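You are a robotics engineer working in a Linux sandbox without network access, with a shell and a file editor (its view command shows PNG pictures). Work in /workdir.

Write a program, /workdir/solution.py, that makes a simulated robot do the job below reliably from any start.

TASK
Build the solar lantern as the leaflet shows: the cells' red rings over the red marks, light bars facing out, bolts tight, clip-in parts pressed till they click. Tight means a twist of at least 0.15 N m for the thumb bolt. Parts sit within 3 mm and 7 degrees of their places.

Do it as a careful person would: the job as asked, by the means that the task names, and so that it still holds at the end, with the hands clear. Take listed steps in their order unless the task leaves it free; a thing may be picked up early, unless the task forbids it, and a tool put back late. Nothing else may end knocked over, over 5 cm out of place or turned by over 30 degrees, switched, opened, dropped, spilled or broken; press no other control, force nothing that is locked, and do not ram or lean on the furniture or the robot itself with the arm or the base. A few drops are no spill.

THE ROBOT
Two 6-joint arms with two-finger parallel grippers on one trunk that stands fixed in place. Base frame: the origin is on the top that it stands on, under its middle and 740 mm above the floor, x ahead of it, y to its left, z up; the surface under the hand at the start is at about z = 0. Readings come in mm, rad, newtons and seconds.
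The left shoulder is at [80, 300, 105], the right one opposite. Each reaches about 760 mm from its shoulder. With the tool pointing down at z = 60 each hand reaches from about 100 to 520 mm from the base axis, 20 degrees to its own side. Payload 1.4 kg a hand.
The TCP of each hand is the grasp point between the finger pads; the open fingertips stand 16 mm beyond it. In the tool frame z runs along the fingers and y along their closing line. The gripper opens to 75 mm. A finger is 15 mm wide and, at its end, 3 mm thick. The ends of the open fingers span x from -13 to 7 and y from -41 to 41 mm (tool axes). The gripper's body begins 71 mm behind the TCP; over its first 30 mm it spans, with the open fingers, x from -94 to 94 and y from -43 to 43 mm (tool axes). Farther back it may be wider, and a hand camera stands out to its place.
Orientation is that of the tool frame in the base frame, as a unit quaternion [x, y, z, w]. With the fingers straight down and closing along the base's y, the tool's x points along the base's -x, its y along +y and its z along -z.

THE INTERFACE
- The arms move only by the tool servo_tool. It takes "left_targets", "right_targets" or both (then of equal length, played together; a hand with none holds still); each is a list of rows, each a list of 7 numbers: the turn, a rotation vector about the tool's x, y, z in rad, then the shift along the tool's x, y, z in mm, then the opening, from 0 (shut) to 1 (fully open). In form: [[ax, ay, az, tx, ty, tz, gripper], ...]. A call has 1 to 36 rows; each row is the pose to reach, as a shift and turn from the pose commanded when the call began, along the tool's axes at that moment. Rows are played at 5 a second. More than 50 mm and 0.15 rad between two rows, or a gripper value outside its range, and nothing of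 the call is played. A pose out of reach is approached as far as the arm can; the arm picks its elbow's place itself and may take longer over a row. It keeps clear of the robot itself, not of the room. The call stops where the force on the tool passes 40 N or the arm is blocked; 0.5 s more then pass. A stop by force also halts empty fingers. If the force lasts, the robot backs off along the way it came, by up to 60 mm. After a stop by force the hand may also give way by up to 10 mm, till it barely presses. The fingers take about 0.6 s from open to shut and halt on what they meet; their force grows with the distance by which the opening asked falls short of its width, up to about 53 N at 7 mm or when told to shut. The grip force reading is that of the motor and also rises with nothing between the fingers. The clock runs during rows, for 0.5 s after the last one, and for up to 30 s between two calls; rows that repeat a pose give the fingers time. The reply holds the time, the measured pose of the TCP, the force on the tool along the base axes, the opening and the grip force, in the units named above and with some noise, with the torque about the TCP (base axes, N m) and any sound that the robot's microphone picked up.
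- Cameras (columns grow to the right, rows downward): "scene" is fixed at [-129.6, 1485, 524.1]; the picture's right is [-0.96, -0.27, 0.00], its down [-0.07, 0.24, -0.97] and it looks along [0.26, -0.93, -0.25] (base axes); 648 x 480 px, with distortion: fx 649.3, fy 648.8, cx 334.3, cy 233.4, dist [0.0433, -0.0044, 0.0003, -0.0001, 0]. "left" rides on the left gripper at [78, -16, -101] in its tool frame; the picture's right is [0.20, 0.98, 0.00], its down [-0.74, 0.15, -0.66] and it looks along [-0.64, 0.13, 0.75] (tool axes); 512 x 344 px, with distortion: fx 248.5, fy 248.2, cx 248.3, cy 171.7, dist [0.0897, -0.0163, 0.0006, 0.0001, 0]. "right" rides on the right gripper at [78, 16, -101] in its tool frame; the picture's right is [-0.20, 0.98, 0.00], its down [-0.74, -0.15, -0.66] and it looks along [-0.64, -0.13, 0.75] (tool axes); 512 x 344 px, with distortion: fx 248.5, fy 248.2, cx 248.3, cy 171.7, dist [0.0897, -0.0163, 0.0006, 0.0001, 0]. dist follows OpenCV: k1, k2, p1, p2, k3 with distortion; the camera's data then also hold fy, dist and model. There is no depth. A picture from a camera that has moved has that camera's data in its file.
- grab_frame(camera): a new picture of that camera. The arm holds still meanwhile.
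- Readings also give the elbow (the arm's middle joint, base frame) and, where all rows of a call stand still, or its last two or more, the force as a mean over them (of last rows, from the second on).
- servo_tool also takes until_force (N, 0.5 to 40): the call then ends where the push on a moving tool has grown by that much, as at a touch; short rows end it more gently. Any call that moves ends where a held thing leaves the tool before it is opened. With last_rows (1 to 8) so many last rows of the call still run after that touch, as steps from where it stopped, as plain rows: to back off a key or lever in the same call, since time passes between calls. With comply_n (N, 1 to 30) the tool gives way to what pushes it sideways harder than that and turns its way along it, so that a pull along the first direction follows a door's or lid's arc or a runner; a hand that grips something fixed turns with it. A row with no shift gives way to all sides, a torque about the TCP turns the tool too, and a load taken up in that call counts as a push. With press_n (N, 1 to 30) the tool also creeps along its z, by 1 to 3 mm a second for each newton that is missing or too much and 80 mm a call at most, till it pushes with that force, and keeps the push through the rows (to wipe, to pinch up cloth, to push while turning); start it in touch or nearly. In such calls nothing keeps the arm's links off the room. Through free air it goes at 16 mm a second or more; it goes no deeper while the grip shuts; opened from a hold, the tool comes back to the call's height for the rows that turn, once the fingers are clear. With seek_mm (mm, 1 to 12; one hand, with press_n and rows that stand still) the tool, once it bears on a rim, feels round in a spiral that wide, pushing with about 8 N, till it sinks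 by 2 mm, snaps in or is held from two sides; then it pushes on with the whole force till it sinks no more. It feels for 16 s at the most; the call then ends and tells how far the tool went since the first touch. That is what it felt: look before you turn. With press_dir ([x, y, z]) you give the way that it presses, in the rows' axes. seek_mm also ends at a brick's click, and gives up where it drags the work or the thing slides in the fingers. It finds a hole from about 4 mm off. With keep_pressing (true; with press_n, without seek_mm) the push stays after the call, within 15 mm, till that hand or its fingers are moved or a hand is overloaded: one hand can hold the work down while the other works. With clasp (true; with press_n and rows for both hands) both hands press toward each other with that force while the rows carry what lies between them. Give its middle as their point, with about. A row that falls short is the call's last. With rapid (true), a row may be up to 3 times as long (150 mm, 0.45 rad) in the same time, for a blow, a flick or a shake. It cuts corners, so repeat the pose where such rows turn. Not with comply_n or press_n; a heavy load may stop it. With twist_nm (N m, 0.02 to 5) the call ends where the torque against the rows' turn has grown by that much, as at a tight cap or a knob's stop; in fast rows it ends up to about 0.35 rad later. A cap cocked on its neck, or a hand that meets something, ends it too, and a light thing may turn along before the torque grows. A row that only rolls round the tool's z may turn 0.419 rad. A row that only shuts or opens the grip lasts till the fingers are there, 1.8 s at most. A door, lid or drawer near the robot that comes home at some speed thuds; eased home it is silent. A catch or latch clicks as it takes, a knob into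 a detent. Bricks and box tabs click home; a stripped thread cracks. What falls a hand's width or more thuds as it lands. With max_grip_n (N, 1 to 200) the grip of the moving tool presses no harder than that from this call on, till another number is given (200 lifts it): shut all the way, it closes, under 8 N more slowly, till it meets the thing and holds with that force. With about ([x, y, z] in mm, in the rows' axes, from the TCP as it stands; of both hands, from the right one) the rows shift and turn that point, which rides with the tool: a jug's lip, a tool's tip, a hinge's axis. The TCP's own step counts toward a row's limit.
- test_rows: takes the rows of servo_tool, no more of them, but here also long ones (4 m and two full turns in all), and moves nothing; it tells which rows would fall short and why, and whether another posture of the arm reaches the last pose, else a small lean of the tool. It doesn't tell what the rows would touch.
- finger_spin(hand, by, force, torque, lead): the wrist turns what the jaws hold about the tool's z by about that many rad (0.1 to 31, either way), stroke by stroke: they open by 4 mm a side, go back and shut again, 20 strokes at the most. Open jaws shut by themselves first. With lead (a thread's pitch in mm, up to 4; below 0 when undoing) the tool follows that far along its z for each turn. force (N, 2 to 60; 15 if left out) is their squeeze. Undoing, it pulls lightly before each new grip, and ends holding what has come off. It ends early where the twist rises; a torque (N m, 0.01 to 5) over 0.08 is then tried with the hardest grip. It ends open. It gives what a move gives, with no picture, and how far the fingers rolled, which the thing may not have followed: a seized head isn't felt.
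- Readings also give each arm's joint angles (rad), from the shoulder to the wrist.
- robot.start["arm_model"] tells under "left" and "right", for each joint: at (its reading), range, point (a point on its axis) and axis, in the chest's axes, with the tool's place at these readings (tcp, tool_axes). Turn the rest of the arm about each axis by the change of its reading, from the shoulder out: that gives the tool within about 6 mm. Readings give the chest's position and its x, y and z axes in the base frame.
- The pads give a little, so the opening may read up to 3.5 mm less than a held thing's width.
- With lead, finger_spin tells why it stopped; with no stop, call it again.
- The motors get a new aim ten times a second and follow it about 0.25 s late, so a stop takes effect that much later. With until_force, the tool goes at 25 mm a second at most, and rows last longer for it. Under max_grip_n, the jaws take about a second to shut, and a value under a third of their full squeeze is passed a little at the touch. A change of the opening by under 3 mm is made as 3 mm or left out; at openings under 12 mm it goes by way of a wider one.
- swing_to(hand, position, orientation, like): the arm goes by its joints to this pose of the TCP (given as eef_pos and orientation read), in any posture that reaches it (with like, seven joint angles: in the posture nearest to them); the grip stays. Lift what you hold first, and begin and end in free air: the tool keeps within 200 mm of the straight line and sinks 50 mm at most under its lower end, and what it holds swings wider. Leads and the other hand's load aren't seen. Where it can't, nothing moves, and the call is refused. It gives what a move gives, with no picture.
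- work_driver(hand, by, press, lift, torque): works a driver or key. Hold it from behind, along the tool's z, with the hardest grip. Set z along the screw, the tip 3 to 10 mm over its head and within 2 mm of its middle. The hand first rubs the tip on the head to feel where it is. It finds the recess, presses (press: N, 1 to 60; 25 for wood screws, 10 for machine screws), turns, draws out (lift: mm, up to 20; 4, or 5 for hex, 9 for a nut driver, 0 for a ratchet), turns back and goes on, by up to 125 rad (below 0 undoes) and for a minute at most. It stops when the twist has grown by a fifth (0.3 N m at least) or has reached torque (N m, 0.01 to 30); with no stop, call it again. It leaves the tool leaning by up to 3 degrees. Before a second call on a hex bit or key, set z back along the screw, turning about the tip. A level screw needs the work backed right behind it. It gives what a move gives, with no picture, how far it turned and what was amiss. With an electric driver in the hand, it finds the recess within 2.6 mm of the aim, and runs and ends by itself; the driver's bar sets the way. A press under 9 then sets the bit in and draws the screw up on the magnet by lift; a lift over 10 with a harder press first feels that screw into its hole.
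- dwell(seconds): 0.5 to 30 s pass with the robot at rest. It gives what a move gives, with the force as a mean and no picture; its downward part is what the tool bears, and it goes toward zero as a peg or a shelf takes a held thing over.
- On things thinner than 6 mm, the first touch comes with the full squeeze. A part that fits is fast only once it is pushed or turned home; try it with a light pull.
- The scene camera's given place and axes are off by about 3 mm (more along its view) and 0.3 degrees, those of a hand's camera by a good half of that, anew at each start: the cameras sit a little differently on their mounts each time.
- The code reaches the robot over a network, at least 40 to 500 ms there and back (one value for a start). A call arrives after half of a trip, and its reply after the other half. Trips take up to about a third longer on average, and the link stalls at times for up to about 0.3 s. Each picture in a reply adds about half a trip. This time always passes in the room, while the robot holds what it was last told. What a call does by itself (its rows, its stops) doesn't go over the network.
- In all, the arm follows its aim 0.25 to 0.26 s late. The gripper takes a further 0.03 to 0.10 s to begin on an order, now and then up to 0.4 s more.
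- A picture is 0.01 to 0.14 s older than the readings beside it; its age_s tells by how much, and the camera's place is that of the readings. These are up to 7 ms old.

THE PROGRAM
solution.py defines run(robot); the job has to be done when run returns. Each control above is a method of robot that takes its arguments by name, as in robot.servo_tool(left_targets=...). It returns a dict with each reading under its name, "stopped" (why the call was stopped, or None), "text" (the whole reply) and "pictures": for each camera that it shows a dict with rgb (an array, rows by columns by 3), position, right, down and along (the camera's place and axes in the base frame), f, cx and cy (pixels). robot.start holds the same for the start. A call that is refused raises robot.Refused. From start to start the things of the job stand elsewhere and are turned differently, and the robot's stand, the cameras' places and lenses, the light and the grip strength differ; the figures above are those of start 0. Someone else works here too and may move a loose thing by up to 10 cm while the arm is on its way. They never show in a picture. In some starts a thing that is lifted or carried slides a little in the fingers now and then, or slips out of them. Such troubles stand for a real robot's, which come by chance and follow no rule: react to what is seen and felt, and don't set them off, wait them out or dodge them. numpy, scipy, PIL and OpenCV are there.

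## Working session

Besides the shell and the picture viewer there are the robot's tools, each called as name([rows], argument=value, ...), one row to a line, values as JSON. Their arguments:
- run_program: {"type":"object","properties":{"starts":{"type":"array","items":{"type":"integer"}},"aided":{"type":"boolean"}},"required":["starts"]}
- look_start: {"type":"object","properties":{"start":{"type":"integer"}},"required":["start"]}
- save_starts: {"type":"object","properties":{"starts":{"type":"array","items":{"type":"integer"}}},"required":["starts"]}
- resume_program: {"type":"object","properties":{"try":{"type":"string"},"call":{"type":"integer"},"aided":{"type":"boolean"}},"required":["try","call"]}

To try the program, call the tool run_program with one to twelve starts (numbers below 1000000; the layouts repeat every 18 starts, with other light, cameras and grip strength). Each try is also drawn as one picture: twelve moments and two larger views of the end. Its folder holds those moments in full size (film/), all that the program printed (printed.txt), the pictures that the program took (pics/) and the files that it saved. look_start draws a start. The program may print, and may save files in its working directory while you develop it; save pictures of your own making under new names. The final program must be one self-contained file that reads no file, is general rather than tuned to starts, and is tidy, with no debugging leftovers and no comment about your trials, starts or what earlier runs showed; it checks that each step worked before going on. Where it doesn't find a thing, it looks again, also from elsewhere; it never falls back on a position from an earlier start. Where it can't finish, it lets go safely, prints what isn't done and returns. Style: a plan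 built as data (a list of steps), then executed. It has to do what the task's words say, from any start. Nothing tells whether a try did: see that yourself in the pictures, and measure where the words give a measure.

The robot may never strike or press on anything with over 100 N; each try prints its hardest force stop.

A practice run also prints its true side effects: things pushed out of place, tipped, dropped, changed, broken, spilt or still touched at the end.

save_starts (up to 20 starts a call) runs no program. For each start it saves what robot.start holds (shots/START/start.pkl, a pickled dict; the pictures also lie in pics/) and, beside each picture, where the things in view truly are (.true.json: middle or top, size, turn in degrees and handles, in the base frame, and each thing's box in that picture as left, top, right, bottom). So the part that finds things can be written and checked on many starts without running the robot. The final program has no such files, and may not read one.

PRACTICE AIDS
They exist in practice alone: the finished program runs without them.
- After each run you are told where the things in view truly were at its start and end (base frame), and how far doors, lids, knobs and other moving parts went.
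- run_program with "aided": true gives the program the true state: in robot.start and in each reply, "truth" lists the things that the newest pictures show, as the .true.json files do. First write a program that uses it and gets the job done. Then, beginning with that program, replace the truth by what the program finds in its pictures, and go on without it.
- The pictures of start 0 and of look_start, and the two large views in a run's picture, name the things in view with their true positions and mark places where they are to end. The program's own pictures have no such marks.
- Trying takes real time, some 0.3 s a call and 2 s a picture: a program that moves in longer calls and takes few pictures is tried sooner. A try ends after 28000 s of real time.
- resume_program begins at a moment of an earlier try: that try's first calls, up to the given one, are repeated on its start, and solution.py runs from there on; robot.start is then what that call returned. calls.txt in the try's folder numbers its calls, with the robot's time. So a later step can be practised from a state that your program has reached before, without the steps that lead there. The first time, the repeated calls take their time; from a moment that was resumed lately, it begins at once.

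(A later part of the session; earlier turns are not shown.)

```bash
cd /workdir && ls src dev && cat dev/mk.sh && cat dev/x_run.py && wc -l src/* && ls runs | tail -20 && df -h . | tail -1 && free -m
```

```text
dev:
all.py
b5.pkl
base0.py
cl.py
dbg.py
dry.py
ds.py
ed.py
errs.py
lg.sh
m1.py
mk.sh
ov.py
pecks.py
raw.py
rec.py
sheet.py
t_find.py
t_plan.py
t_site.py
tools.py
x_base.py
x_bolt.py
x_ho.py
x_land.py
x_run.py
x_survey.py

src:
10_geom.py
20_solids.py
30_vision.py
35_parts.py
40_kinematics.py
45_belief.py
50_arm.py
55_eyes.py
57_clutter.py
60_room.py
65_grasps.py
67_meetings.py
70_bench.py
75_hands.py
78_sites.py
80_plan.py
83_fitting.py
84_screwing.py
85_build.py
90_run.py
#!/bin/bash
# builds solution.py from src and the given dev files
cd /workdir; python3 - "$@" <<'P'
import glob,sys
open('solution.py','w').write('\n\n'.join(open(f).read() for f in sorted(glob.glob('src/*.py'))+['dev/'+a+'.py' for a in sys.argv[1:]]))
P
python3 -m py_compile solution.py
RESUME=None
plain_run,plain_init=run,Builder.__init__
QUICK=True
def quick():
    sweep=Screwing.sweep
    def few(s): s.n=getattr(s,'n',0)+1; return sweep(s) and s.n<2
    Screwing.sweep=few; Screwing.tighten=lambda s:True
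def run(robot):
    if QUICK: quick()
    R=Rec(robot); patch()
    wrap_(Builder,'__init__',None,lambda c,r,s,robot:DBG.update(b=s))
    try:
        if RESUME:
            b=load_state(RESUME)
            while steps:=b.undone(PLAN): b.attempt(steps[0].name,b.do,steps[0])
            b.stand_back()
        else: plain_run(R)
    except Exception: dbg('CRASH',traceback.format_exc()); print(traceback.format_exc()[-600:])
    finally:
        R.save()
        if DBG['b']: keep_state(DBG['b'],'end')
   107 src/10_geom.py
   235 src/20_solids.py
   283 src/30_vision.py
   114 src/35_parts.py
   111 src/40_kinematics.py
   132 src/45_belief.py
   207 src/50_arm.py
   309 src/55_eyes.py
    77 src/57_clutter.py
   234 src/60_room.py
   283 src/65_grasps.py
    57 src/67_meetings.py
   220 src/70_bench.py
   202 src/75_hands.py
    55 src/78_sites.py
    25 src/80_plan.py
   217 src/83_fitting.py
   110 src/84_screwing.py
   304 src/85_build.py
     9 src/90_run.py
  3291 total
028_start18
028_start19
028_start20
028_start23
028_start25
028_start26
028_start27
028_start28
028_start30
028_start31
028_start33
028_start34
029_start20
029_start23
029_start26
029_start27
029_start28
029_start30
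029_start33
029_start34
/dev/vda        252G  8.9G   73G  11% /
               total        used        free      shared  buff/cache   available
Mem:            3984         328        3302          13         608        3656
Swap:              0           0           0
```

```bash
cd /workdir && dev/mk.sh dbg x_run && cp -r src bak/src_030 && ls -la solution.py
```

```text
-rw-r--r-- 1 agent agent 177528 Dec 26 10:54 solution.py
```

run_program(starts=[36,37,39,40,42,47,50,53], aided=true)

```text
start 36: the program ran to its end; ended at 1684 s after 790 calls; force stops 0; side effects: none; picture: runs/030_start36/film.png
truly, at the start (base frame, mm): lantern foot middle [282.0, 14.0, 10.0], turned 174.0 degrees; dimmer board middle [207.0, 176.0, 37.0], turned -122.0 degrees; lantern deck middle [415.0, 238.0, 20.0], turned -84.0 degrees; lamp core middle [410.0, 117.0, 19.0], turned -119.0 degrees; light bar middle [369.0, -143.0, 29.0], turned -95.0 degrees; light bar middle [365.0, -185.0, 29.0], turned -95.0 degrees; light bar middle [361.0, -227.0, 29.0], turned -95.0 degrees; lantern globe middle [196.0, -213.0, 37.0], turned -172.0 degrees; mirror disc middle [206.0, -87.0, 9.0], turned -91.0 degrees; lantern pillar middle [452.0, -160.0, 54.0], turned -83.0 degrees; lantern pillar middle [459.0, -208.0, 54.0], turned -83.0 degrees; lantern roof middle [501.0, 213.0, 8.0], turned -92.0 degrees; lantern cell middle [235.0, 248.0, 16.0], turned -122.0 degrees; lantern cell middle [265.0, 229.0, 16.0], turned 58.0 degrees; dimmer knob middle [149.0, 37.0, 8.0], turned -57.0 degrees; thumb bolt middle [466.0, -258.0, 74.0], turned -82.0 degrees
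truly, at the end (base frame, mm): lantern foot middle [339.0, 20.0, 10.0], turned 161.0 degrees; lantern deck middle [339.0, 21.0, 35.0], turned 161.0 degrees; lamp core middle [339.0, 20.0, 59.0], turned -109.0 degrees; light bar middle [342.0, 31.0, 70.0], turned 161.0 degrees; light bar middle [328.0, 24.0, 70.0], turned -109.0 degrees; lantern globe middle [339.0, 20.0, 72.0], turned -72.0 degrees; mirror disc middle [340.0, 20.0, 109.0], turned -176.0 degrees; lantern pillar middle [396.0, 1.0, 79.0], turned -34.0 degrees; lantern pillar middle [283.0, 40.0, 79.0], turned -34.0 degrees; lantern roof middle [339.0, 21.0, 126.0], turned -19.0 degrees; dimmer knob middle [303.0, 33.0, 44.0], turned -41.0 degrees; port stopper middle [375.0, 8.0, 37.0], turned 161.0 degrees; thumb bolt middle [396.0, 1.0, 81.0], turned 54.0 degrees; thumb bolt middle [282.0, 40.0, 81.0], turned 118.0 degrees; wide solar panel middle [339.0, 21.0, 133.0], turned 161.0 degrees; lantern handle middle [339.0, 21.0, 150.0], turned 161.0 degrees
deck: the deck does not lie in the fingers as planned; trying again
mirror disc: the disc is not where it was; trying again
The lantern is built.

start 37: the program ran to its end; ended at 1828 s after 849 calls; force stops 0; side effects: none; picture: runs/030_start37/film.png
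truly, at the start (base frame, mm): lantern foot middle [282.0, -100.0, 10.0], turned 101.0 degrees; dimmer board middle [260.0, 216.0, 37.0], turned -95.0 degrees; lantern deck middle [423.0, 264.0, 20.0], turned -80.0 degrees; light bar middle [367.0, -120.0, 29.0], turned -90.0 degrees; light bar middle [367.0, -162.0, 29.0], turned -90.0 degrees; light bar middle [367.0, -204.0, 29.0], turned -90.0 degrees; light bar middle [367.0, -246.0, 29.0], turned -90.0 degrees; lantern globe middle [155.0, 73.0, 37.0], turned 25.0 degrees; mirror disc middle [359.0, -319.0, 9.0], turned 177.0 degrees; lantern pillar middle [437.0, -100.0, 54.0], turned -80.0 degrees; lantern pillar middle [445.0, -147.0, 54.0], turned -80.0 degrees; lantern roof middle [510.0, 188.0, 8.0], turned -92.0 degrees; lantern cell middle [252.0, 293.0, 16.0], turned -95.0 degrees; lantern cell middle [288.0, 290.0, 16.0], turned 85.0 degrees; dimmer knob middle [277.0, -280.0, 8.0], turned 42.0 degrees; port stopper middle [208.0, -18.0, 6.0], turned -86.0 degrees
truly, at the end (base frame, mm): lantern foot middle [393.0, 30.0, 10.0], turned 160.0 degrees; lantern deck middle [393.0, 30.0, 35.0], turned 160.0 degrees; lamp core middle [393.0, 30.0, 59.0], turned 160.0 degrees; light bar middle [397.0, 40.0, 70.0], turned 160.0 degrees; light bar middle [382.0, 34.0, 70.0], turned -110.0 degrees; lantern globe middle [393.0, 31.0, 72.0], turned 112.0 degrees; mirror disc middle [393.0, 31.0, 109.0], turned -2.0 degrees; lantern pillar middle [449.0, 10.0, 79.0], turned -35.0 degrees; lantern pillar middle [337.0, 51.0, 79.0], turned -35.0 degrees; lantern roof middle [393.0, 30.0, 126.0], turned -20.0 degrees; dimmer knob middle [357.0, 43.0, 44.0], turned -107.0 degrees; port stopper middle [428.0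, 17.0, 37.0], turned 157.0 degrees; thumb bolt middle [449.0, 10.0, 81.0], turned 134.0 degrees; thumb bolt middle [336.0, 51.0, 81.0], turned 88.0 degrees; wide solar panel middle [393.0, 30.0, 133.0], turned 160.0 degrees; lantern handle middle [393.0, 30.0, 150.0], turned 160.0 degrees
deck: the deck does not lie in the fingers as planned; trying again
The lantern is built.

start 39: the program ran to its end; ended at 1482 s after 838 calls; force stops 0; side effects: none; picture: runs/030_start39/film.png
truly, at the start (base frame, mm): lantern foot middle [328.0, -99.0, 10.0], turned -167.0 degrees; dimmer board middle [257.0, 109.0, 37.0], turned -92.0 degrees; lantern deck middle [412.0, 170.0, 20.0], turned -88.0 degrees; lamp core middle [190.0, -77.0, 19.0], turned -72.0 degrees; light bar middle [336.0, -197.0, 29.0], turned -97.0 degrees; light bar middle [332.0, -239.0, 29.0], turned -97.0 degrees; light bar middle [327.0, -281.0, 29.0], turned -97.0 degrees; light bar middle [322.0, -322.0, 29.0], turned -97.0 degrees; lantern globe middle [333.0, -410.0, 37.0], turned 34.0 degrees; mirror disc middle [456.0, -4.0, 9.0], turned -53.0 degrees; lantern pillar middle [482.0, -216.0, 54.0], turned -95.0 degrees; lantern pillar middle [477.0, -264.0, 54.0], turned -95.0 degrees; lantern roof middle [505.0, 133.0, 8.0], turned -89.0 degrees; lantern cell middle [246.0, 185.0, 16.0], turned -92.0 degrees; lantern cell middle [282.0, 184.0, 16.0], turned 88.0 degrees; dimmer knob middle [189.0, 5.0, 8.0], turned 141.0 degrees
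truly, at the end (base frame, mm): lantern foot middle [293.0, -46.0, 10.0], turned -39.0 degrees; lantern deck middle [293.0, -47.0, 35.0], turned -40.0 degrees; lamp core middle [293.0, -47.0, 59.0], turned -40.0 degrees; light bar middle [286.0, -54.0, 70.0], turned -40.0 degrees; lantern globe middle [293.0, -47.0, 72.0], turned 112.0 degrees; mirror disc middle [293.0, -48.0, 109.0], turned 97.0 degrees; lantern pillar middle [247.0, -8.0, 79.0], turned -54.0 degrees; lantern pillar middle [339.0, -85.0, 79.0], turned 82.0 degrees; lantern roof middle [293.0, -47.0, 126.0], turned -40.0 degrees; dimmer knob middle [323.0, -70.0, 44.0], turned 0.0 degrees; port stopper middle [264.0, -23.0, 37.0], turned 140.0 degrees; thumb bolt middle [247.0, -8.0, 81.0], turned 34.0 degrees; thumb bolt middle [340.0, -85.0, 81.0], turned 34.0 degrees; wide solar panel middle [293.0, -47.0, 133.0], turned -39.0 degrees; lantern handle middle [293.0, -47.0, 150.0], turned -39.0 degrees; light bar holder middle [329.0, -260.0, 9.0], turned -97.0 degrees
deck: the deck does not lie in the fingers as planned; trying again
The lantern is built.

start 40: the program ran to its end; ended at 1679 s after 888 calls; force stops 0; side effects: none; picture: runs/030_start40/film.png
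truly, at the start (base frame, mm): lantern foot middle [308.0, -71.0, 10.0], turned -28.0 degrees; dimmer board middle [217.0, 139.0, 37.0], turned -122.0 degrees; lantern deck middle [428.0, 118.0, 20.0], turned -92.0 degrees; lamp core middle [217.0, -223.0, 19.0], turned 69.0 degrees; light bar middle [370.0, -186.0, 29.0], turned -90.0 degrees; light bar middle [369.0, -228.0, 29.0], turned -90.0 degrees; light bar middle [369.0, -270.0, 29.0], turned -90.0 degrees; light bar middle [369.0, -312.0, 29.0], turned -90.0 degrees; lantern globe middle [97.0, -119.0, 37.0], turned -162.0 degrees; mirror disc middle [177.0, -85.0, 9.0], turned -56.0 degrees; lantern pillar middle [478.0, -142.0, 54.0], turned -90.0 degrees; lantern pillar middle [477.0, -190.0, 54.0], turned -90.0 degrees; lantern roof middle [509.0, 105.0, 8.0], turned -90.0 degrees; dimmer knob middle [453.0, -350.0, 8.0], turned 58.0 degrees; port stopper middle [445.0, 245.0, 6.0], turned 37.0 degrees; thumb bolt middle [478.0, -241.0, 74.0], turned -90.0 degrees
truly, at the end (base frame, mm): lantern foot middle [308.0, -71.0, 10.0], turned -28.0 degrees; lantern deck middle [308.0, -72.0, 35.0], turned -28.0 degrees; lamp core middle [308.0, -71.0, 59.0], turned 152.0 degrees; light bar middle [302.0, -81.0, 70.0], turned -27.0 degrees; light bar middle [317.0, -77.0, 70.0], turned 62.0 degrees; light bar middle [313.0, -62.0, 70.0], turned 152.0 degrees; light bar middle [298.0, -66.0, 70.0], turned -118.0 degrees; lantern globe middle [308.0, -71.0, 72.0], turned -127.0 degrees; mirror disc middle [308.0, -71.0, 109.0], turned 161.0 degrees; lantern pillar middle [255.0, -44.0, 79.0], turned -58.0 degrees; lantern roof middle [308.0, -71.0, 126.0], turned -27.0 degrees; port stopper middle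 [274.0, -54.0, 37.0], turned 152.0 degrees; thumb bolt middle [255.0, -44.0, 81.0], turned -1.0 degrees; thumb bolt middle [361.0, -99.0, 81.0], turned 36.0 degrees; wide solar panel middle [308.0, -71.0, 133.0], turned 152.0 degrees; lantern handle middle [308.0, -71.0, 150.0], turned -27.0 degrees
handle: the handle does not lie in the fingers as planned; trying again
The lantern is built.

start 42: the program ran to its end; ended at 1478 s after 796 calls; force stops 0; side effects: none; picture: runs/030_start42/film.png
truly, at the start (base frame, mm): lantern foot middle [319.0, -64.0, 10.0], turned -124.0 degrees; dimmer board middle [265.0, 94.0, 37.0], turned -90.0 degrees; lantern deck middle [427.0, 146.0, 20.0], turned -93.0 degrees; lamp core middle [405.0, -405.0, 19.0], turned 68.0 degrees; light bar middle [398.0, -187.0, 29.0], turned -99.0 degrees; light bar middle [391.0, -228.0, 29.0], turned -99.0 degrees; light bar middle [384.0, -270.0, 29.0], turned -99.0 degrees; light bar middle [377.0, -311.0, 29.0], turned -99.0 degrees; lantern globe middle [204.0, -92.0, 37.0], turned -7.0 degrees; mirror disc middle [237.0, -203.0, 9.0], turned -4.0 degrees; lantern pillar middle [481.0, -191.0, 54.0], turned -95.0 degrees; lantern pillar middle [477.0, -239.0, 54.0], turned -95.0 degrees; lantern roof middle [505.0, 91.0, 8.0], turned -89.0 degrees; lantern cell middle [251.0, 170.0, 16.0], turned -90.0 degrees; lantern cell middle [287.0, 170.0, 16.0], turned 90.0 degrees; dimmer knob middle [316.0, -206.0, 8.0], turned 25.0 degrees
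truly, at the end (base frame, mm): lantern foot middle [291.0, -69.0, 10.0], turned -39.0 degrees; lantern deck middle [291.0, -69.0, 35.0], turned -40.0 degrees; lamp core middle [291.0, -69.0, 59.0], turned 51.0 degrees; light bar middle [284.0, -77.0, 70.0], turned -39.0 degrees; light bar middle [299.0, -76.0, 70.0], turned 51.0 degrees; light bar middle [297.0, -61.0, 70.0], turned 141.0 degrees; light bar middle [283.0, -62.0, 70.0], turned -129.0 degrees; lantern globe middle [290.0, -70.0, 72.0], turned 30.0 degrees; mirror disc middle [290.0, -69.0, 109.0], turned -95.0 degrees; lantern pillar middle [244.0, -31.0, 79.0], turned -55.0 degrees; lantern pillar middle [337.0, -107.0, 79.0], turned -111.0 degrees; lantern roof middle [291.0, -69.0, 126.0], turned -40.0 degrees; dimmer knob middle [320.0, -93.0, 44.0], turned -31.0 degrees; port stopper middle [261.0, -45.0, 38.0], turned 140.0 degrees; thumb bolt middle [244.0, -31.0, 81.0], turned 20.0 degrees; thumb bolt middle [337.0, -107.0, 81.0], turned 19.0 degrees
The lantern is built.

start 47: the program ran to its end; ended at 888 s after 453 calls; force stops 0; side effects: none; picture: runs/030_start47/film.png
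truly, at the start (base frame, mm): lantern foot middle [290.0, 21.0, 10.0], turned 1.0 degrees; lantern deck middle [422.0, 198.0, 20.0], turned -90.0 degrees; lamp core middle [415.0, 85.0, 19.0], turned -52.0 degrees; light bar middle [337.0, -159.0, 29.0], turned -90.0 degrees; light bar middle [336.0, -201.0, 29.0], turned -90.0 degrees; light bar middle [336.0, -243.0, 29.0], turned -90.0 degrees; light bar middle [336.0, -285.0, 29.0], turned -90.0 degrees; lantern globe middle [106.0, -71.0, 37.0], turned 133.0 degrees; mirror disc middle [186.0, -317.0, 9.0], turned -113.0 degrees; lantern pillar middle [447.0, -80.0, 54.0], turned -84.0 degrees; lantern pillar middle [452.0, -128.0, 54.0], turned -84.0 degrees; lantern roof middle [507.0, 214.0, 8.0], turned -92.0 degrees; lantern cell middle [247.0, 281.0, 16.0], turned -87.0 degrees; lantern cell middle [283.0, 283.0, 16.0], turned 93.0 degrees; dimmer knob middle [382.0, -55.0, 8.0], turned -15.0 degrees; thumb bolt middle [458.0, -178.0, 74.0], turned -84.0 degrees
truly, at the end (base frame, mm): lantern foot middle [305.0, 15.0, 10.0], turned 159.0 degrees; lantern deck middle [305.0, 15.0, 35.0], turned 159.0 degrees; lamp core middle [305.0, 14.0, 59.0], turned -112.0 degrees; light bar middle [310.0, 24.0, 70.0], turned 159.0 degrees; light bar middle [296.0, 18.0, 70.0], turned -112.0 degrees; light bar middle [301.0, 4.0, 70.0], turned -21.0 degrees; light bar middle [315.0, 10.0, 70.0], turned 68.0 degrees; lantern globe middle [305.0, 14.0, 72.0], turned -57.0 degrees; mirror disc middle [134.0, -311.0, 9.0], turned -94.0 degrees; lantern roof middle [507.0, 214.0, 8.0], turned -92.0 degrees; dimmer knob middle [270.0, 28.0, 44.0], turned 91.0 degrees; port stopper middle [340.0, 1.0, 37.0], turned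 159.0 degrees; thumb bolt middle [463.0, -230.0, 74.0], turned -84.0 degrees; wide solar panel middle [331.0, 285.0, 22.0], turned -87.0 degrees; lantern handle middle [229.0, -147.0, 7.0], turned -97.0 degrees; green torch shell middle [358.0, -401.0, 11.0], turned -2.0 degrees
deck: the deck slipped out of the fingers; trying again
mirror disc: the disc is not where it was; trying again
Stopped: no hand can bring the disc to its place
Not done: mirror disc, pillar 1, pillar 2, roof, thumb bolt 1, thumb bolt 2, tightening thumb bolt 1, tightening thumb bolt 2, solar panel, handle

start 50: the program ran to its end; ended at 1648 s after 887 calls; force stops 0; side effects: none; picture: runs/030_start50/film.png
truly, at the start (base frame, mm): lantern foot middle [276.0, -85.0, 10.0], turned -88.0 degrees; dimmer board middle [265.0, 94.0, 37.0], turned -90.0 degrees; lantern deck middle [421.0, 63.0, 20.0], turned 82.0 degrees; lamp core middle [119.0, -144.0, 19.0], turned -88.0 degrees; light bar middle [380.0, -188.0, 29.0], turned -101.0 degrees; light bar middle [372.0, -229.0, 29.0], turned -101.0 degrees; light bar middle [364.0, -271.0, 29.0], turned -101.0 degrees; light bar middle [356.0, -312.0, 29.0], turned -101.0 degrees; lantern globe middle [381.0, -90.0, 37.0], turned -120.0 degrees; mirror disc middle [235.0, -408.0, 9.0], turned 85.0 degrees; lantern pillar middle [458.0, -252.0, 54.0], turned -78.0 degrees; lantern pillar middle [468.0, -299.0, 54.0], turned -78.0 degrees; lantern roof middle [506.0, 65.0, 8.0], turned -92.0 degrees; lantern cell middle [251.0, 170.0, 16.0], turned -90.0 degrees; lantern cell middle [287.0, 170.0, 16.0], turned 90.0 degrees; dimmer knob middle [145.0, 121.0, 8.0], turned 102.0 degrees
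truly, at the end (base frame, mm): lantern foot middle [240.0, -108.0, 10.0], turned 142.0 degrees; lantern deck middle [240.0, -108.0, 35.0], turned 142.0 degrees; lamp core middle [240.0, -108.0, 59.0], turned 50.0 degrees; light bar middle [247.0, -100.0, 70.0], turned 140.0 degrees; light bar middle [232.0, -101.0, 70.0], turned -128.0 degrees; light bar middle [233.0, -117.0, 70.0], turned -40.0 degrees; light bar middle [248.0, -115.0, 70.0], turned 49.0 degrees; lantern globe middle [240.0, -108.0, 72.0], turned -107.0 degrees; mirror disc middle [241.0, -108.0, 109.0], turned 0.0 degrees; lantern pillar middle [192.0, -71.0, 79.0], turned -42.0 degrees; lantern roof middle [240.0, -108.0, 126.0], turned 142.0 degrees; dimmer knob middle [210.0, -85.0, 44.0], turned -57.0 degrees; thumb bolt middle [288.0, -145.0, 81.0], turned 37.0 degrees; thumb bolt middle [193.0, -71.0, 81.0], turned 98.0 degrees; wide solar panel middle [240.0, -108.0, 133.0], turned -38.0 degrees; lantern handle middle [240.0, -108.0, 150.0], turned -37.0 degrees
mirror disc: the disc is not where it was; trying again
roof: the roof slipped out of the fingers; trying again
The lantern is built.

start 53: the program ran to its end; ended at 1446 s after 780 calls; force stops 0; side effects: none; picture: runs/030_start53/film.png
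truly, at the start (base frame, mm): lantern foot middle [201.0, -207.0, 10.0], turned -10.0 degrees; lantern deck middle [454.0, 147.0, 20.0], turned -72.0 degrees; lamp core middle [419.0, -80.0, 19.0], turned -97.0 degrees; light bar middle [332.0, -235.0, 29.0], turned -85.0 degrees; light bar middle [335.0, -277.0, 29.0], turned -85.0 degrees; light bar middle [338.0, -319.0, 29.0], turned -85.0 degrees; light bar middle [342.0, -361.0, 29.0], turned -85.0 degrees; lantern globe middle [320.0, -93.0, 37.0], turned -108.0 degrees; mirror disc middle [205.0, -114.0, 9.0], turned 180.0 degrees; lantern pillar middle [457.0, -200.0, 54.0], turned -91.0 degrees; lantern pillar middle [456.0, -248.0, 54.0], turned -91.0 degrees; lantern roof middle [488.0, -76.0, 8.0], turned -92.0 degrees; lantern cell middle [251.0, 170.0, 16.0], turned -90.0 degrees; lantern cell middle [287.0, 170.0, 16.0], turned 90.0 degrees; dimmer knob middle [258.0, -66.0, 8.0], turned -113.0 degrees; port stopper middle [146.0, -88.0, 6.0], turned 79.0 degrees
truly, at the end (base frame, mm): lantern foot middle [225.0, -178.0, 10.0], turned 21.0 degrees; lantern deck middle [225.0, -178.0, 35.0], turned 22.0 degrees; lamp core middle [225.0, -178.0, 59.0], turned -158.0 degrees; light bar middle [229.0, -188.0, 70.0], turned 22.0 degrees; light bar middle [234.0, -174.0, 70.0], turned 112.0 degrees; light bar middle [221.0, -167.0, 70.0], turned -158.0 degrees; light bar middle [214.0, -181.0, 70.0], turned -68.0 degrees; lantern globe middle [225.0, -178.0, 72.0], turned -124.0 degrees; mirror disc middle [225.0, -178.0, 109.0], turned 146.0 degrees; lantern pillar middle [169.0, -200.0, 79.0], turned -83.0 degrees; lantern pillar middle [281.0, -156.0, 79.0], turned -144.0 degrees; lantern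 roof middle [225.0, -178.0, 126.0], turned -158.0 degrees; dimmer knob middle [260.0, -164.0, 44.0], turned 158.0 degrees; port stopper middle [190.0, -192.0, 37.0], turned -159.0 degrees; thumb bolt middle [169.0, -200.0, 81.0], turned 39.0 degrees; thumb bolt middle [281.0, -156.0, 81.0], turned -10.0 degrees
globe: the globe does not lie in the fingers as planned; trying again
The lantern is built.
```

```bash
cd /workdir && grep -n SETBACK runs/030_*/dbg.txt | cut -c1-220; cat src/75_hands.py
```

```text
runs/030_start36/dbg.txt:81:156 SETBACK the deck does not lie in the fingers as planned
runs/030_start36/dbg.txt:249:452 SETBACK the disc is not where it was
runs/030_start37/dbg.txt:77:148 SETBACK the deck does not lie in the fingers as planned
runs/030_start39/dbg.txt:82:158 SETBACK the deck does not lie in the fingers as planned
runs/030_start40/dbg.txt:420:840 SETBACK the handle does not lie in the fingers as planned
runs/030_start47/dbg.txt:74:141 SETBACK the deck slipped out of the fingers
runs/030_start47/dbg.txt:247:447 SETBACK the disc is not where it was
runs/030_start50/dbg.txt:248:467 SETBACK the disc is not where it was
runs/030_start50/dbg.txt:307:567 SETBACK the roof slipped out of the fingers
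runs/030_start53/dbg.txt:246:453 SETBACK the globe does not lie in the fingers as planned
# ---------------------------------------------------------------- taking and placing

SQUEEZE = {'globe': 20}
CREEP, SLIDE = spread_of(0.2, 0.05, 0.2, 0.1, 0.3, 0.1), spread_of(4, 0.2, 4, 0.5, 8, 0.5)
IN_GRIP = np.diag(1 / np.array([np.inf, 0.3, np.inf, 1 * DEG, np.inf, 1 * DEG]) ** 2)


class Hands(Bench):
    def root_of(self, thing):
        return self.root_of(thing.parent) if isinstance(thing.parent, Thing) else thing

    def lift_of(self, part):
        """How far a part has to rise to be well clear of what it sits in."""
        own = self.family(part)
        around = Room(None, [(each.shape, each.pose()) for each in self.family(self.root_of(part)) if each not in own])
        heights = np.arange(0, 150, 3.0)
        gaps = around.gaps(carried(raised(part.pose(), heights), skin_balls(part.shape, UPRIGHT)))
        return 22 + heights[gaps < 2].max(initial=0)

    def pick_of(self, part):
        return Pick(self.room(*self.family(part)), part.kind, part.pose(), self.lift_of(part), part.tried)

    def check_on(self, view, part):
        """Makes sure by a picture that a loose part is where it was, unless a search has just found it at its old place."""
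        root = self.root_of(part)
        root.loosen(level_doubt(root.pose(), 0.5, 0.05, 0.05, 0.5))
        below = own = self.see_lying(view, root) or 0
        if root is not part:
            own = self.eyes.observe(view, part, 0.4, 4 * IN_SEAT)
            own = (0.35 if own is None else own) + 0.12 * (below > 0.5)
        missing = root if 0 < below < 0.35 else part
        if own < 0.42 and (missing.last_seen is None or norm(missing.last_seen - missing.middle()) > 4):
            self.lose(missing)
            raise Setback(f'the {part.kind} is not where it was')
        if part.kind != 'foot' and self.read_details([view], part):
            raise Setback(f'the {part.kind} lies the other way round')

    def take(self, part, move):
        """Grips a part, then lifts it or has the other hand let go of it."""
        arm, pick = move.arm, move.pick
        giver = arm.other if arm.other.held is part else None
        grasp = inv(part.pose()) @ pick.tool
        part.tried.append(move)
        if not self.travel(arm, arm.joints_for(backed(pick.tool, move.back)), pick.opening):
            raise Setback(f'no way to the {part.kind}')
        if giver:
            self.eyes.observe(self.snap(arm), part, 0.38)
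        else:
            self.check_on(self.snap(arm), part)
        tool, lift = part.pose() @ grasp, self.lift_of(part)
        if not (self.reach_in(part, move, tool) and self.close_on(part, move)):
            arm.slide_to(backed(tool, move.back), 10)
            if not giver and len(part.tried) % 2:
                part.loosen(4 * IN_SEAT)
                self.check_on(self.snap(arm), part)
            elif not giver:
                self.lose(part)
            raise Setback(f'the fingers did not get hold of the {part.kind}')
        holder, seat = part.parent, part.local
        part.hang_on(arm.hand)
        part.last_seen = None
        self.align(part, arm, move.hold, grasp)
        arm.held, arm.held_width, arm.move, arm.hold, arm.chances = part, arm.width, move, inv(part.local), 2
        if giver:
            self.let_go(giver, giver.move.width + 8, giver.move.back)
            self.park(giver)
        else:
            arm.slide_to(raised(arm.hand.pose(), lift), 10)
        view = self.snap(arm)
        self.see_held(view, part)
        if isinstance(holder, Thing) and holder.kind in SEATS and self.came_along(view, holder, part.pose() @ inv(seat)):
            arm.slide_to(raised(arm.hand.pose(), -lift), 3, free=False)
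            part.put(holder, seat, IN_SEAT)
            holder.loosen(level_doubt(holder.pose(), 3, 0.05, 0.05, 3))
            self.let_go(arm, pick.opening, move.back)
            raise Setback(f'the {holder.kind} came up with the {part.kind}')

    def came_along(self, view, holder, place):
        """Whether a picture shows a holder at some place in the air rather than on the bench."""
        stays, old = self.eyes.fit(view, holder)[1], holder.local
        if stays is None or stays > 0.68:
            return False
        holder.local = place
        hangs = self.eyes.fit(view, holder, spread_of(3, 3, 6, 4, 4, 3))[1] or 0
        holder.local = old
        return hangs > max(stays + 0.1, 0.45)

    def reach_in(self, part, move, tool):
        """Takes the open fingers to a pose, and onto what a flat part lies on. Tells whether nothing was in their way."""
        arm = move.arm
        arm.slide_to(backed(tool, move.back - 6))
        arm.slide_to(backed(tool, 5), 10)
        for most in (9, 5.5):
            miss = apply(inv(backed(tool, 5)), arm.hand.pose()[:3, 3])
            if norm(np.minimum(miss, (np.inf, np.inf, 0))) > most:
                return False
            arm.home_on(backed(tool, 5), 1.0, 1)
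        beneath = self.room(part) if part.kind in FACES else Room(None, [])
        if beneath.gaps(carried(tool[None], [(0, side * move.width / 2, TIP, 2.5) for side in (-1, 1)]))[0] < 0:
            tool = raised(tool, -2)
        arm.slide_to(tool, 3, free=False)
        arm.home_on(tool, 1.4, 1)
        return True

    @staticmethod
    def close_on(part, move):
        """Shuts the fingers, and opens them again unless they halt at the part's width."""
        arm = move.arm
        arm.settle()
        arm.grip(0, SQUEEZE.get(part.kind, 200))
        if -min(4.5, 0.7 * move.width) < arm.width - move.width < 2:
            return True
        arm.grip(move.pick.opening)
        return False

    def align(self, part, arm, hold, grasp):
        """The fingers centre a part and turn its faces their way."""
        wanted = inv(hold) @ nearest_twin(part.kind, inv(hold), inv(grasp))
        to_part = adjoint(inv(part.local))
        part.loosen(to_part @ spread_of(0.8, 4, 0.8, 8, 1.5, 5) @ to_part.T)
        to_tool = adjoint(wanted)
        self.belief.learn(part, arm.hand, wanted, to_tool.T @ IN_GRIP @ to_tool)

    @staticmethod
    def grip_of(arm):
        """A hand's grasp as it is now."""
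        arm.hold = inv(arm.held.local)
        return Grasps(*[np.array([value]) for value in (arm.hold, EZ, arm.move.width, arm.move.back, 0.0)])

    def plan_held(self, arm, place):
        return plan_move([arm], self.grip_of(arm), None, place)

    def hand_over(self, giver, takes, place=None):
        """Has the other hand take a held part by one of some grasps. Gives that hand's move, or None."""
        part, taker = giver.held, giver.other
        for _, joints in meetings(self.room(part), giver, part.kind, self.grip_of(giver), takes)[:4]:
            self.park(taker)
            if not self.travel(giver, joints):
                continue
            points = apply(part.pose(), spread_over(part.shape.skin, 30))
            second = self.view_of(taker, points, pitch=20, unlike=[giver.camera.pose()[:3, 3]], facing=part.facing())
            self.see_held(self.snap(giver), part, second)
            room, balls = self.room(part), giver.balls(giver.joints, giver.move.width + 8)
            balls = np.vstack([balls, carried(giver.hand.pose(), hand_balls(giver.sign, giver.width))])
            balls[:, 3] += np.where(np.arange(len(balls)) < len(LINK_BALLS), LINKS_APART + 20, 1.5)
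            room.scene.append((Balls(balls), UPRIGHT))
            pick = Pick(room, part.kind, part.pose(), 0, part.tried)
            pick.extras = pick.extras[:1]
            move = plan_move([taker], grasps_of(part.kind) if place else takes, pick, place)
            if move:
                self.take(part, move)
                return move
        return None

    def see_held(self, view, part, second=None):
        """Follows a held part, which may have slid between the fingers; the other hand may give a second view."""
        to_part = adjoint(inv(part.local))
        part.loosen(to_part @ CREEP @ to_part.T)
        slide = to_part @ SLIDE @ to_part.T
        if (self.eyes.observe(view, part, 0.39, slide) or 0) > 0.45:
            turns = np.diag((1, 1, 1, 2, 2, 2))
            unseen = turns @ self.eyes.slack(part, view.camera(), 3, 2) @ turns
            slide = 2 * slide @ np.linalg.solve(unseen + slide, unseen)
        if second:
            self.eyes.observe(second, part, 0.38, 0.5 * slide)

    def see_lying(self, view, thing):
        """Follows a thing on the bench, which may have been nudged."""
        return self.eyes.observe(view, thing, 0.42, level_doubt(thing.pose(), 5, 0.05, 0.05, 4))

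    @staticmethod
    def push(arm, force, point, rows=6):
        """Winds the arm up to press down with a force at a point in the tool's frame, then lets off."""
        start, wound = arm.aim, arm.give(arm.joints, -force * EZ, point)
        arm.play([start + wound * share for share in (*np.linspace(0, 1, rows + 1)[1:], 1, 1)])
        arm.play([arm.aim + (arm.joints - arm.aim) * share for share in (0.4, 0.7, 0.85)])

    @staticmethod
    def let_go(arm, opening, back):
        arm.held = None
        arm.play([arm.aim + (arm.joints - arm.aim) * 0.7])
        arm.grip(opening)
        if arm.width < opening - 2.5:  # the fingers press on something beside them
            arm.grip(max(arm.width - 1.5, arm.held_width + 2))
        arm.slide_to(backed(arm.hand.pose(), back), 10)

    def plan_touch(self, point):
        return min((plan_poke(self.room(), arm, point) for arm in self.arms), key=lambda plan: plan[0])

    def poke(self, point, force):
        """Presses down on a point with the shut fingers' ends."""
        cost, arm, tool, tip = self.plan_touch(point)
        if cost == np.inf or not self.travel(arm, arm.joints_for(raised(tool, 14)), 0):
            return
        arm.slide_to(raised(tool, 4), 4)
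        arm.home_on(raised(tool, 4), 0.7)
        arm.slide_to(raised(tool, -6), 2, free=False)
        self.push(arm, force, tip)
        arm.slide_to(raised(arm.hand.pose(), 16), 8)

    def clicks(self):
        return sum(arm.clicks for arm in self.arms)
```

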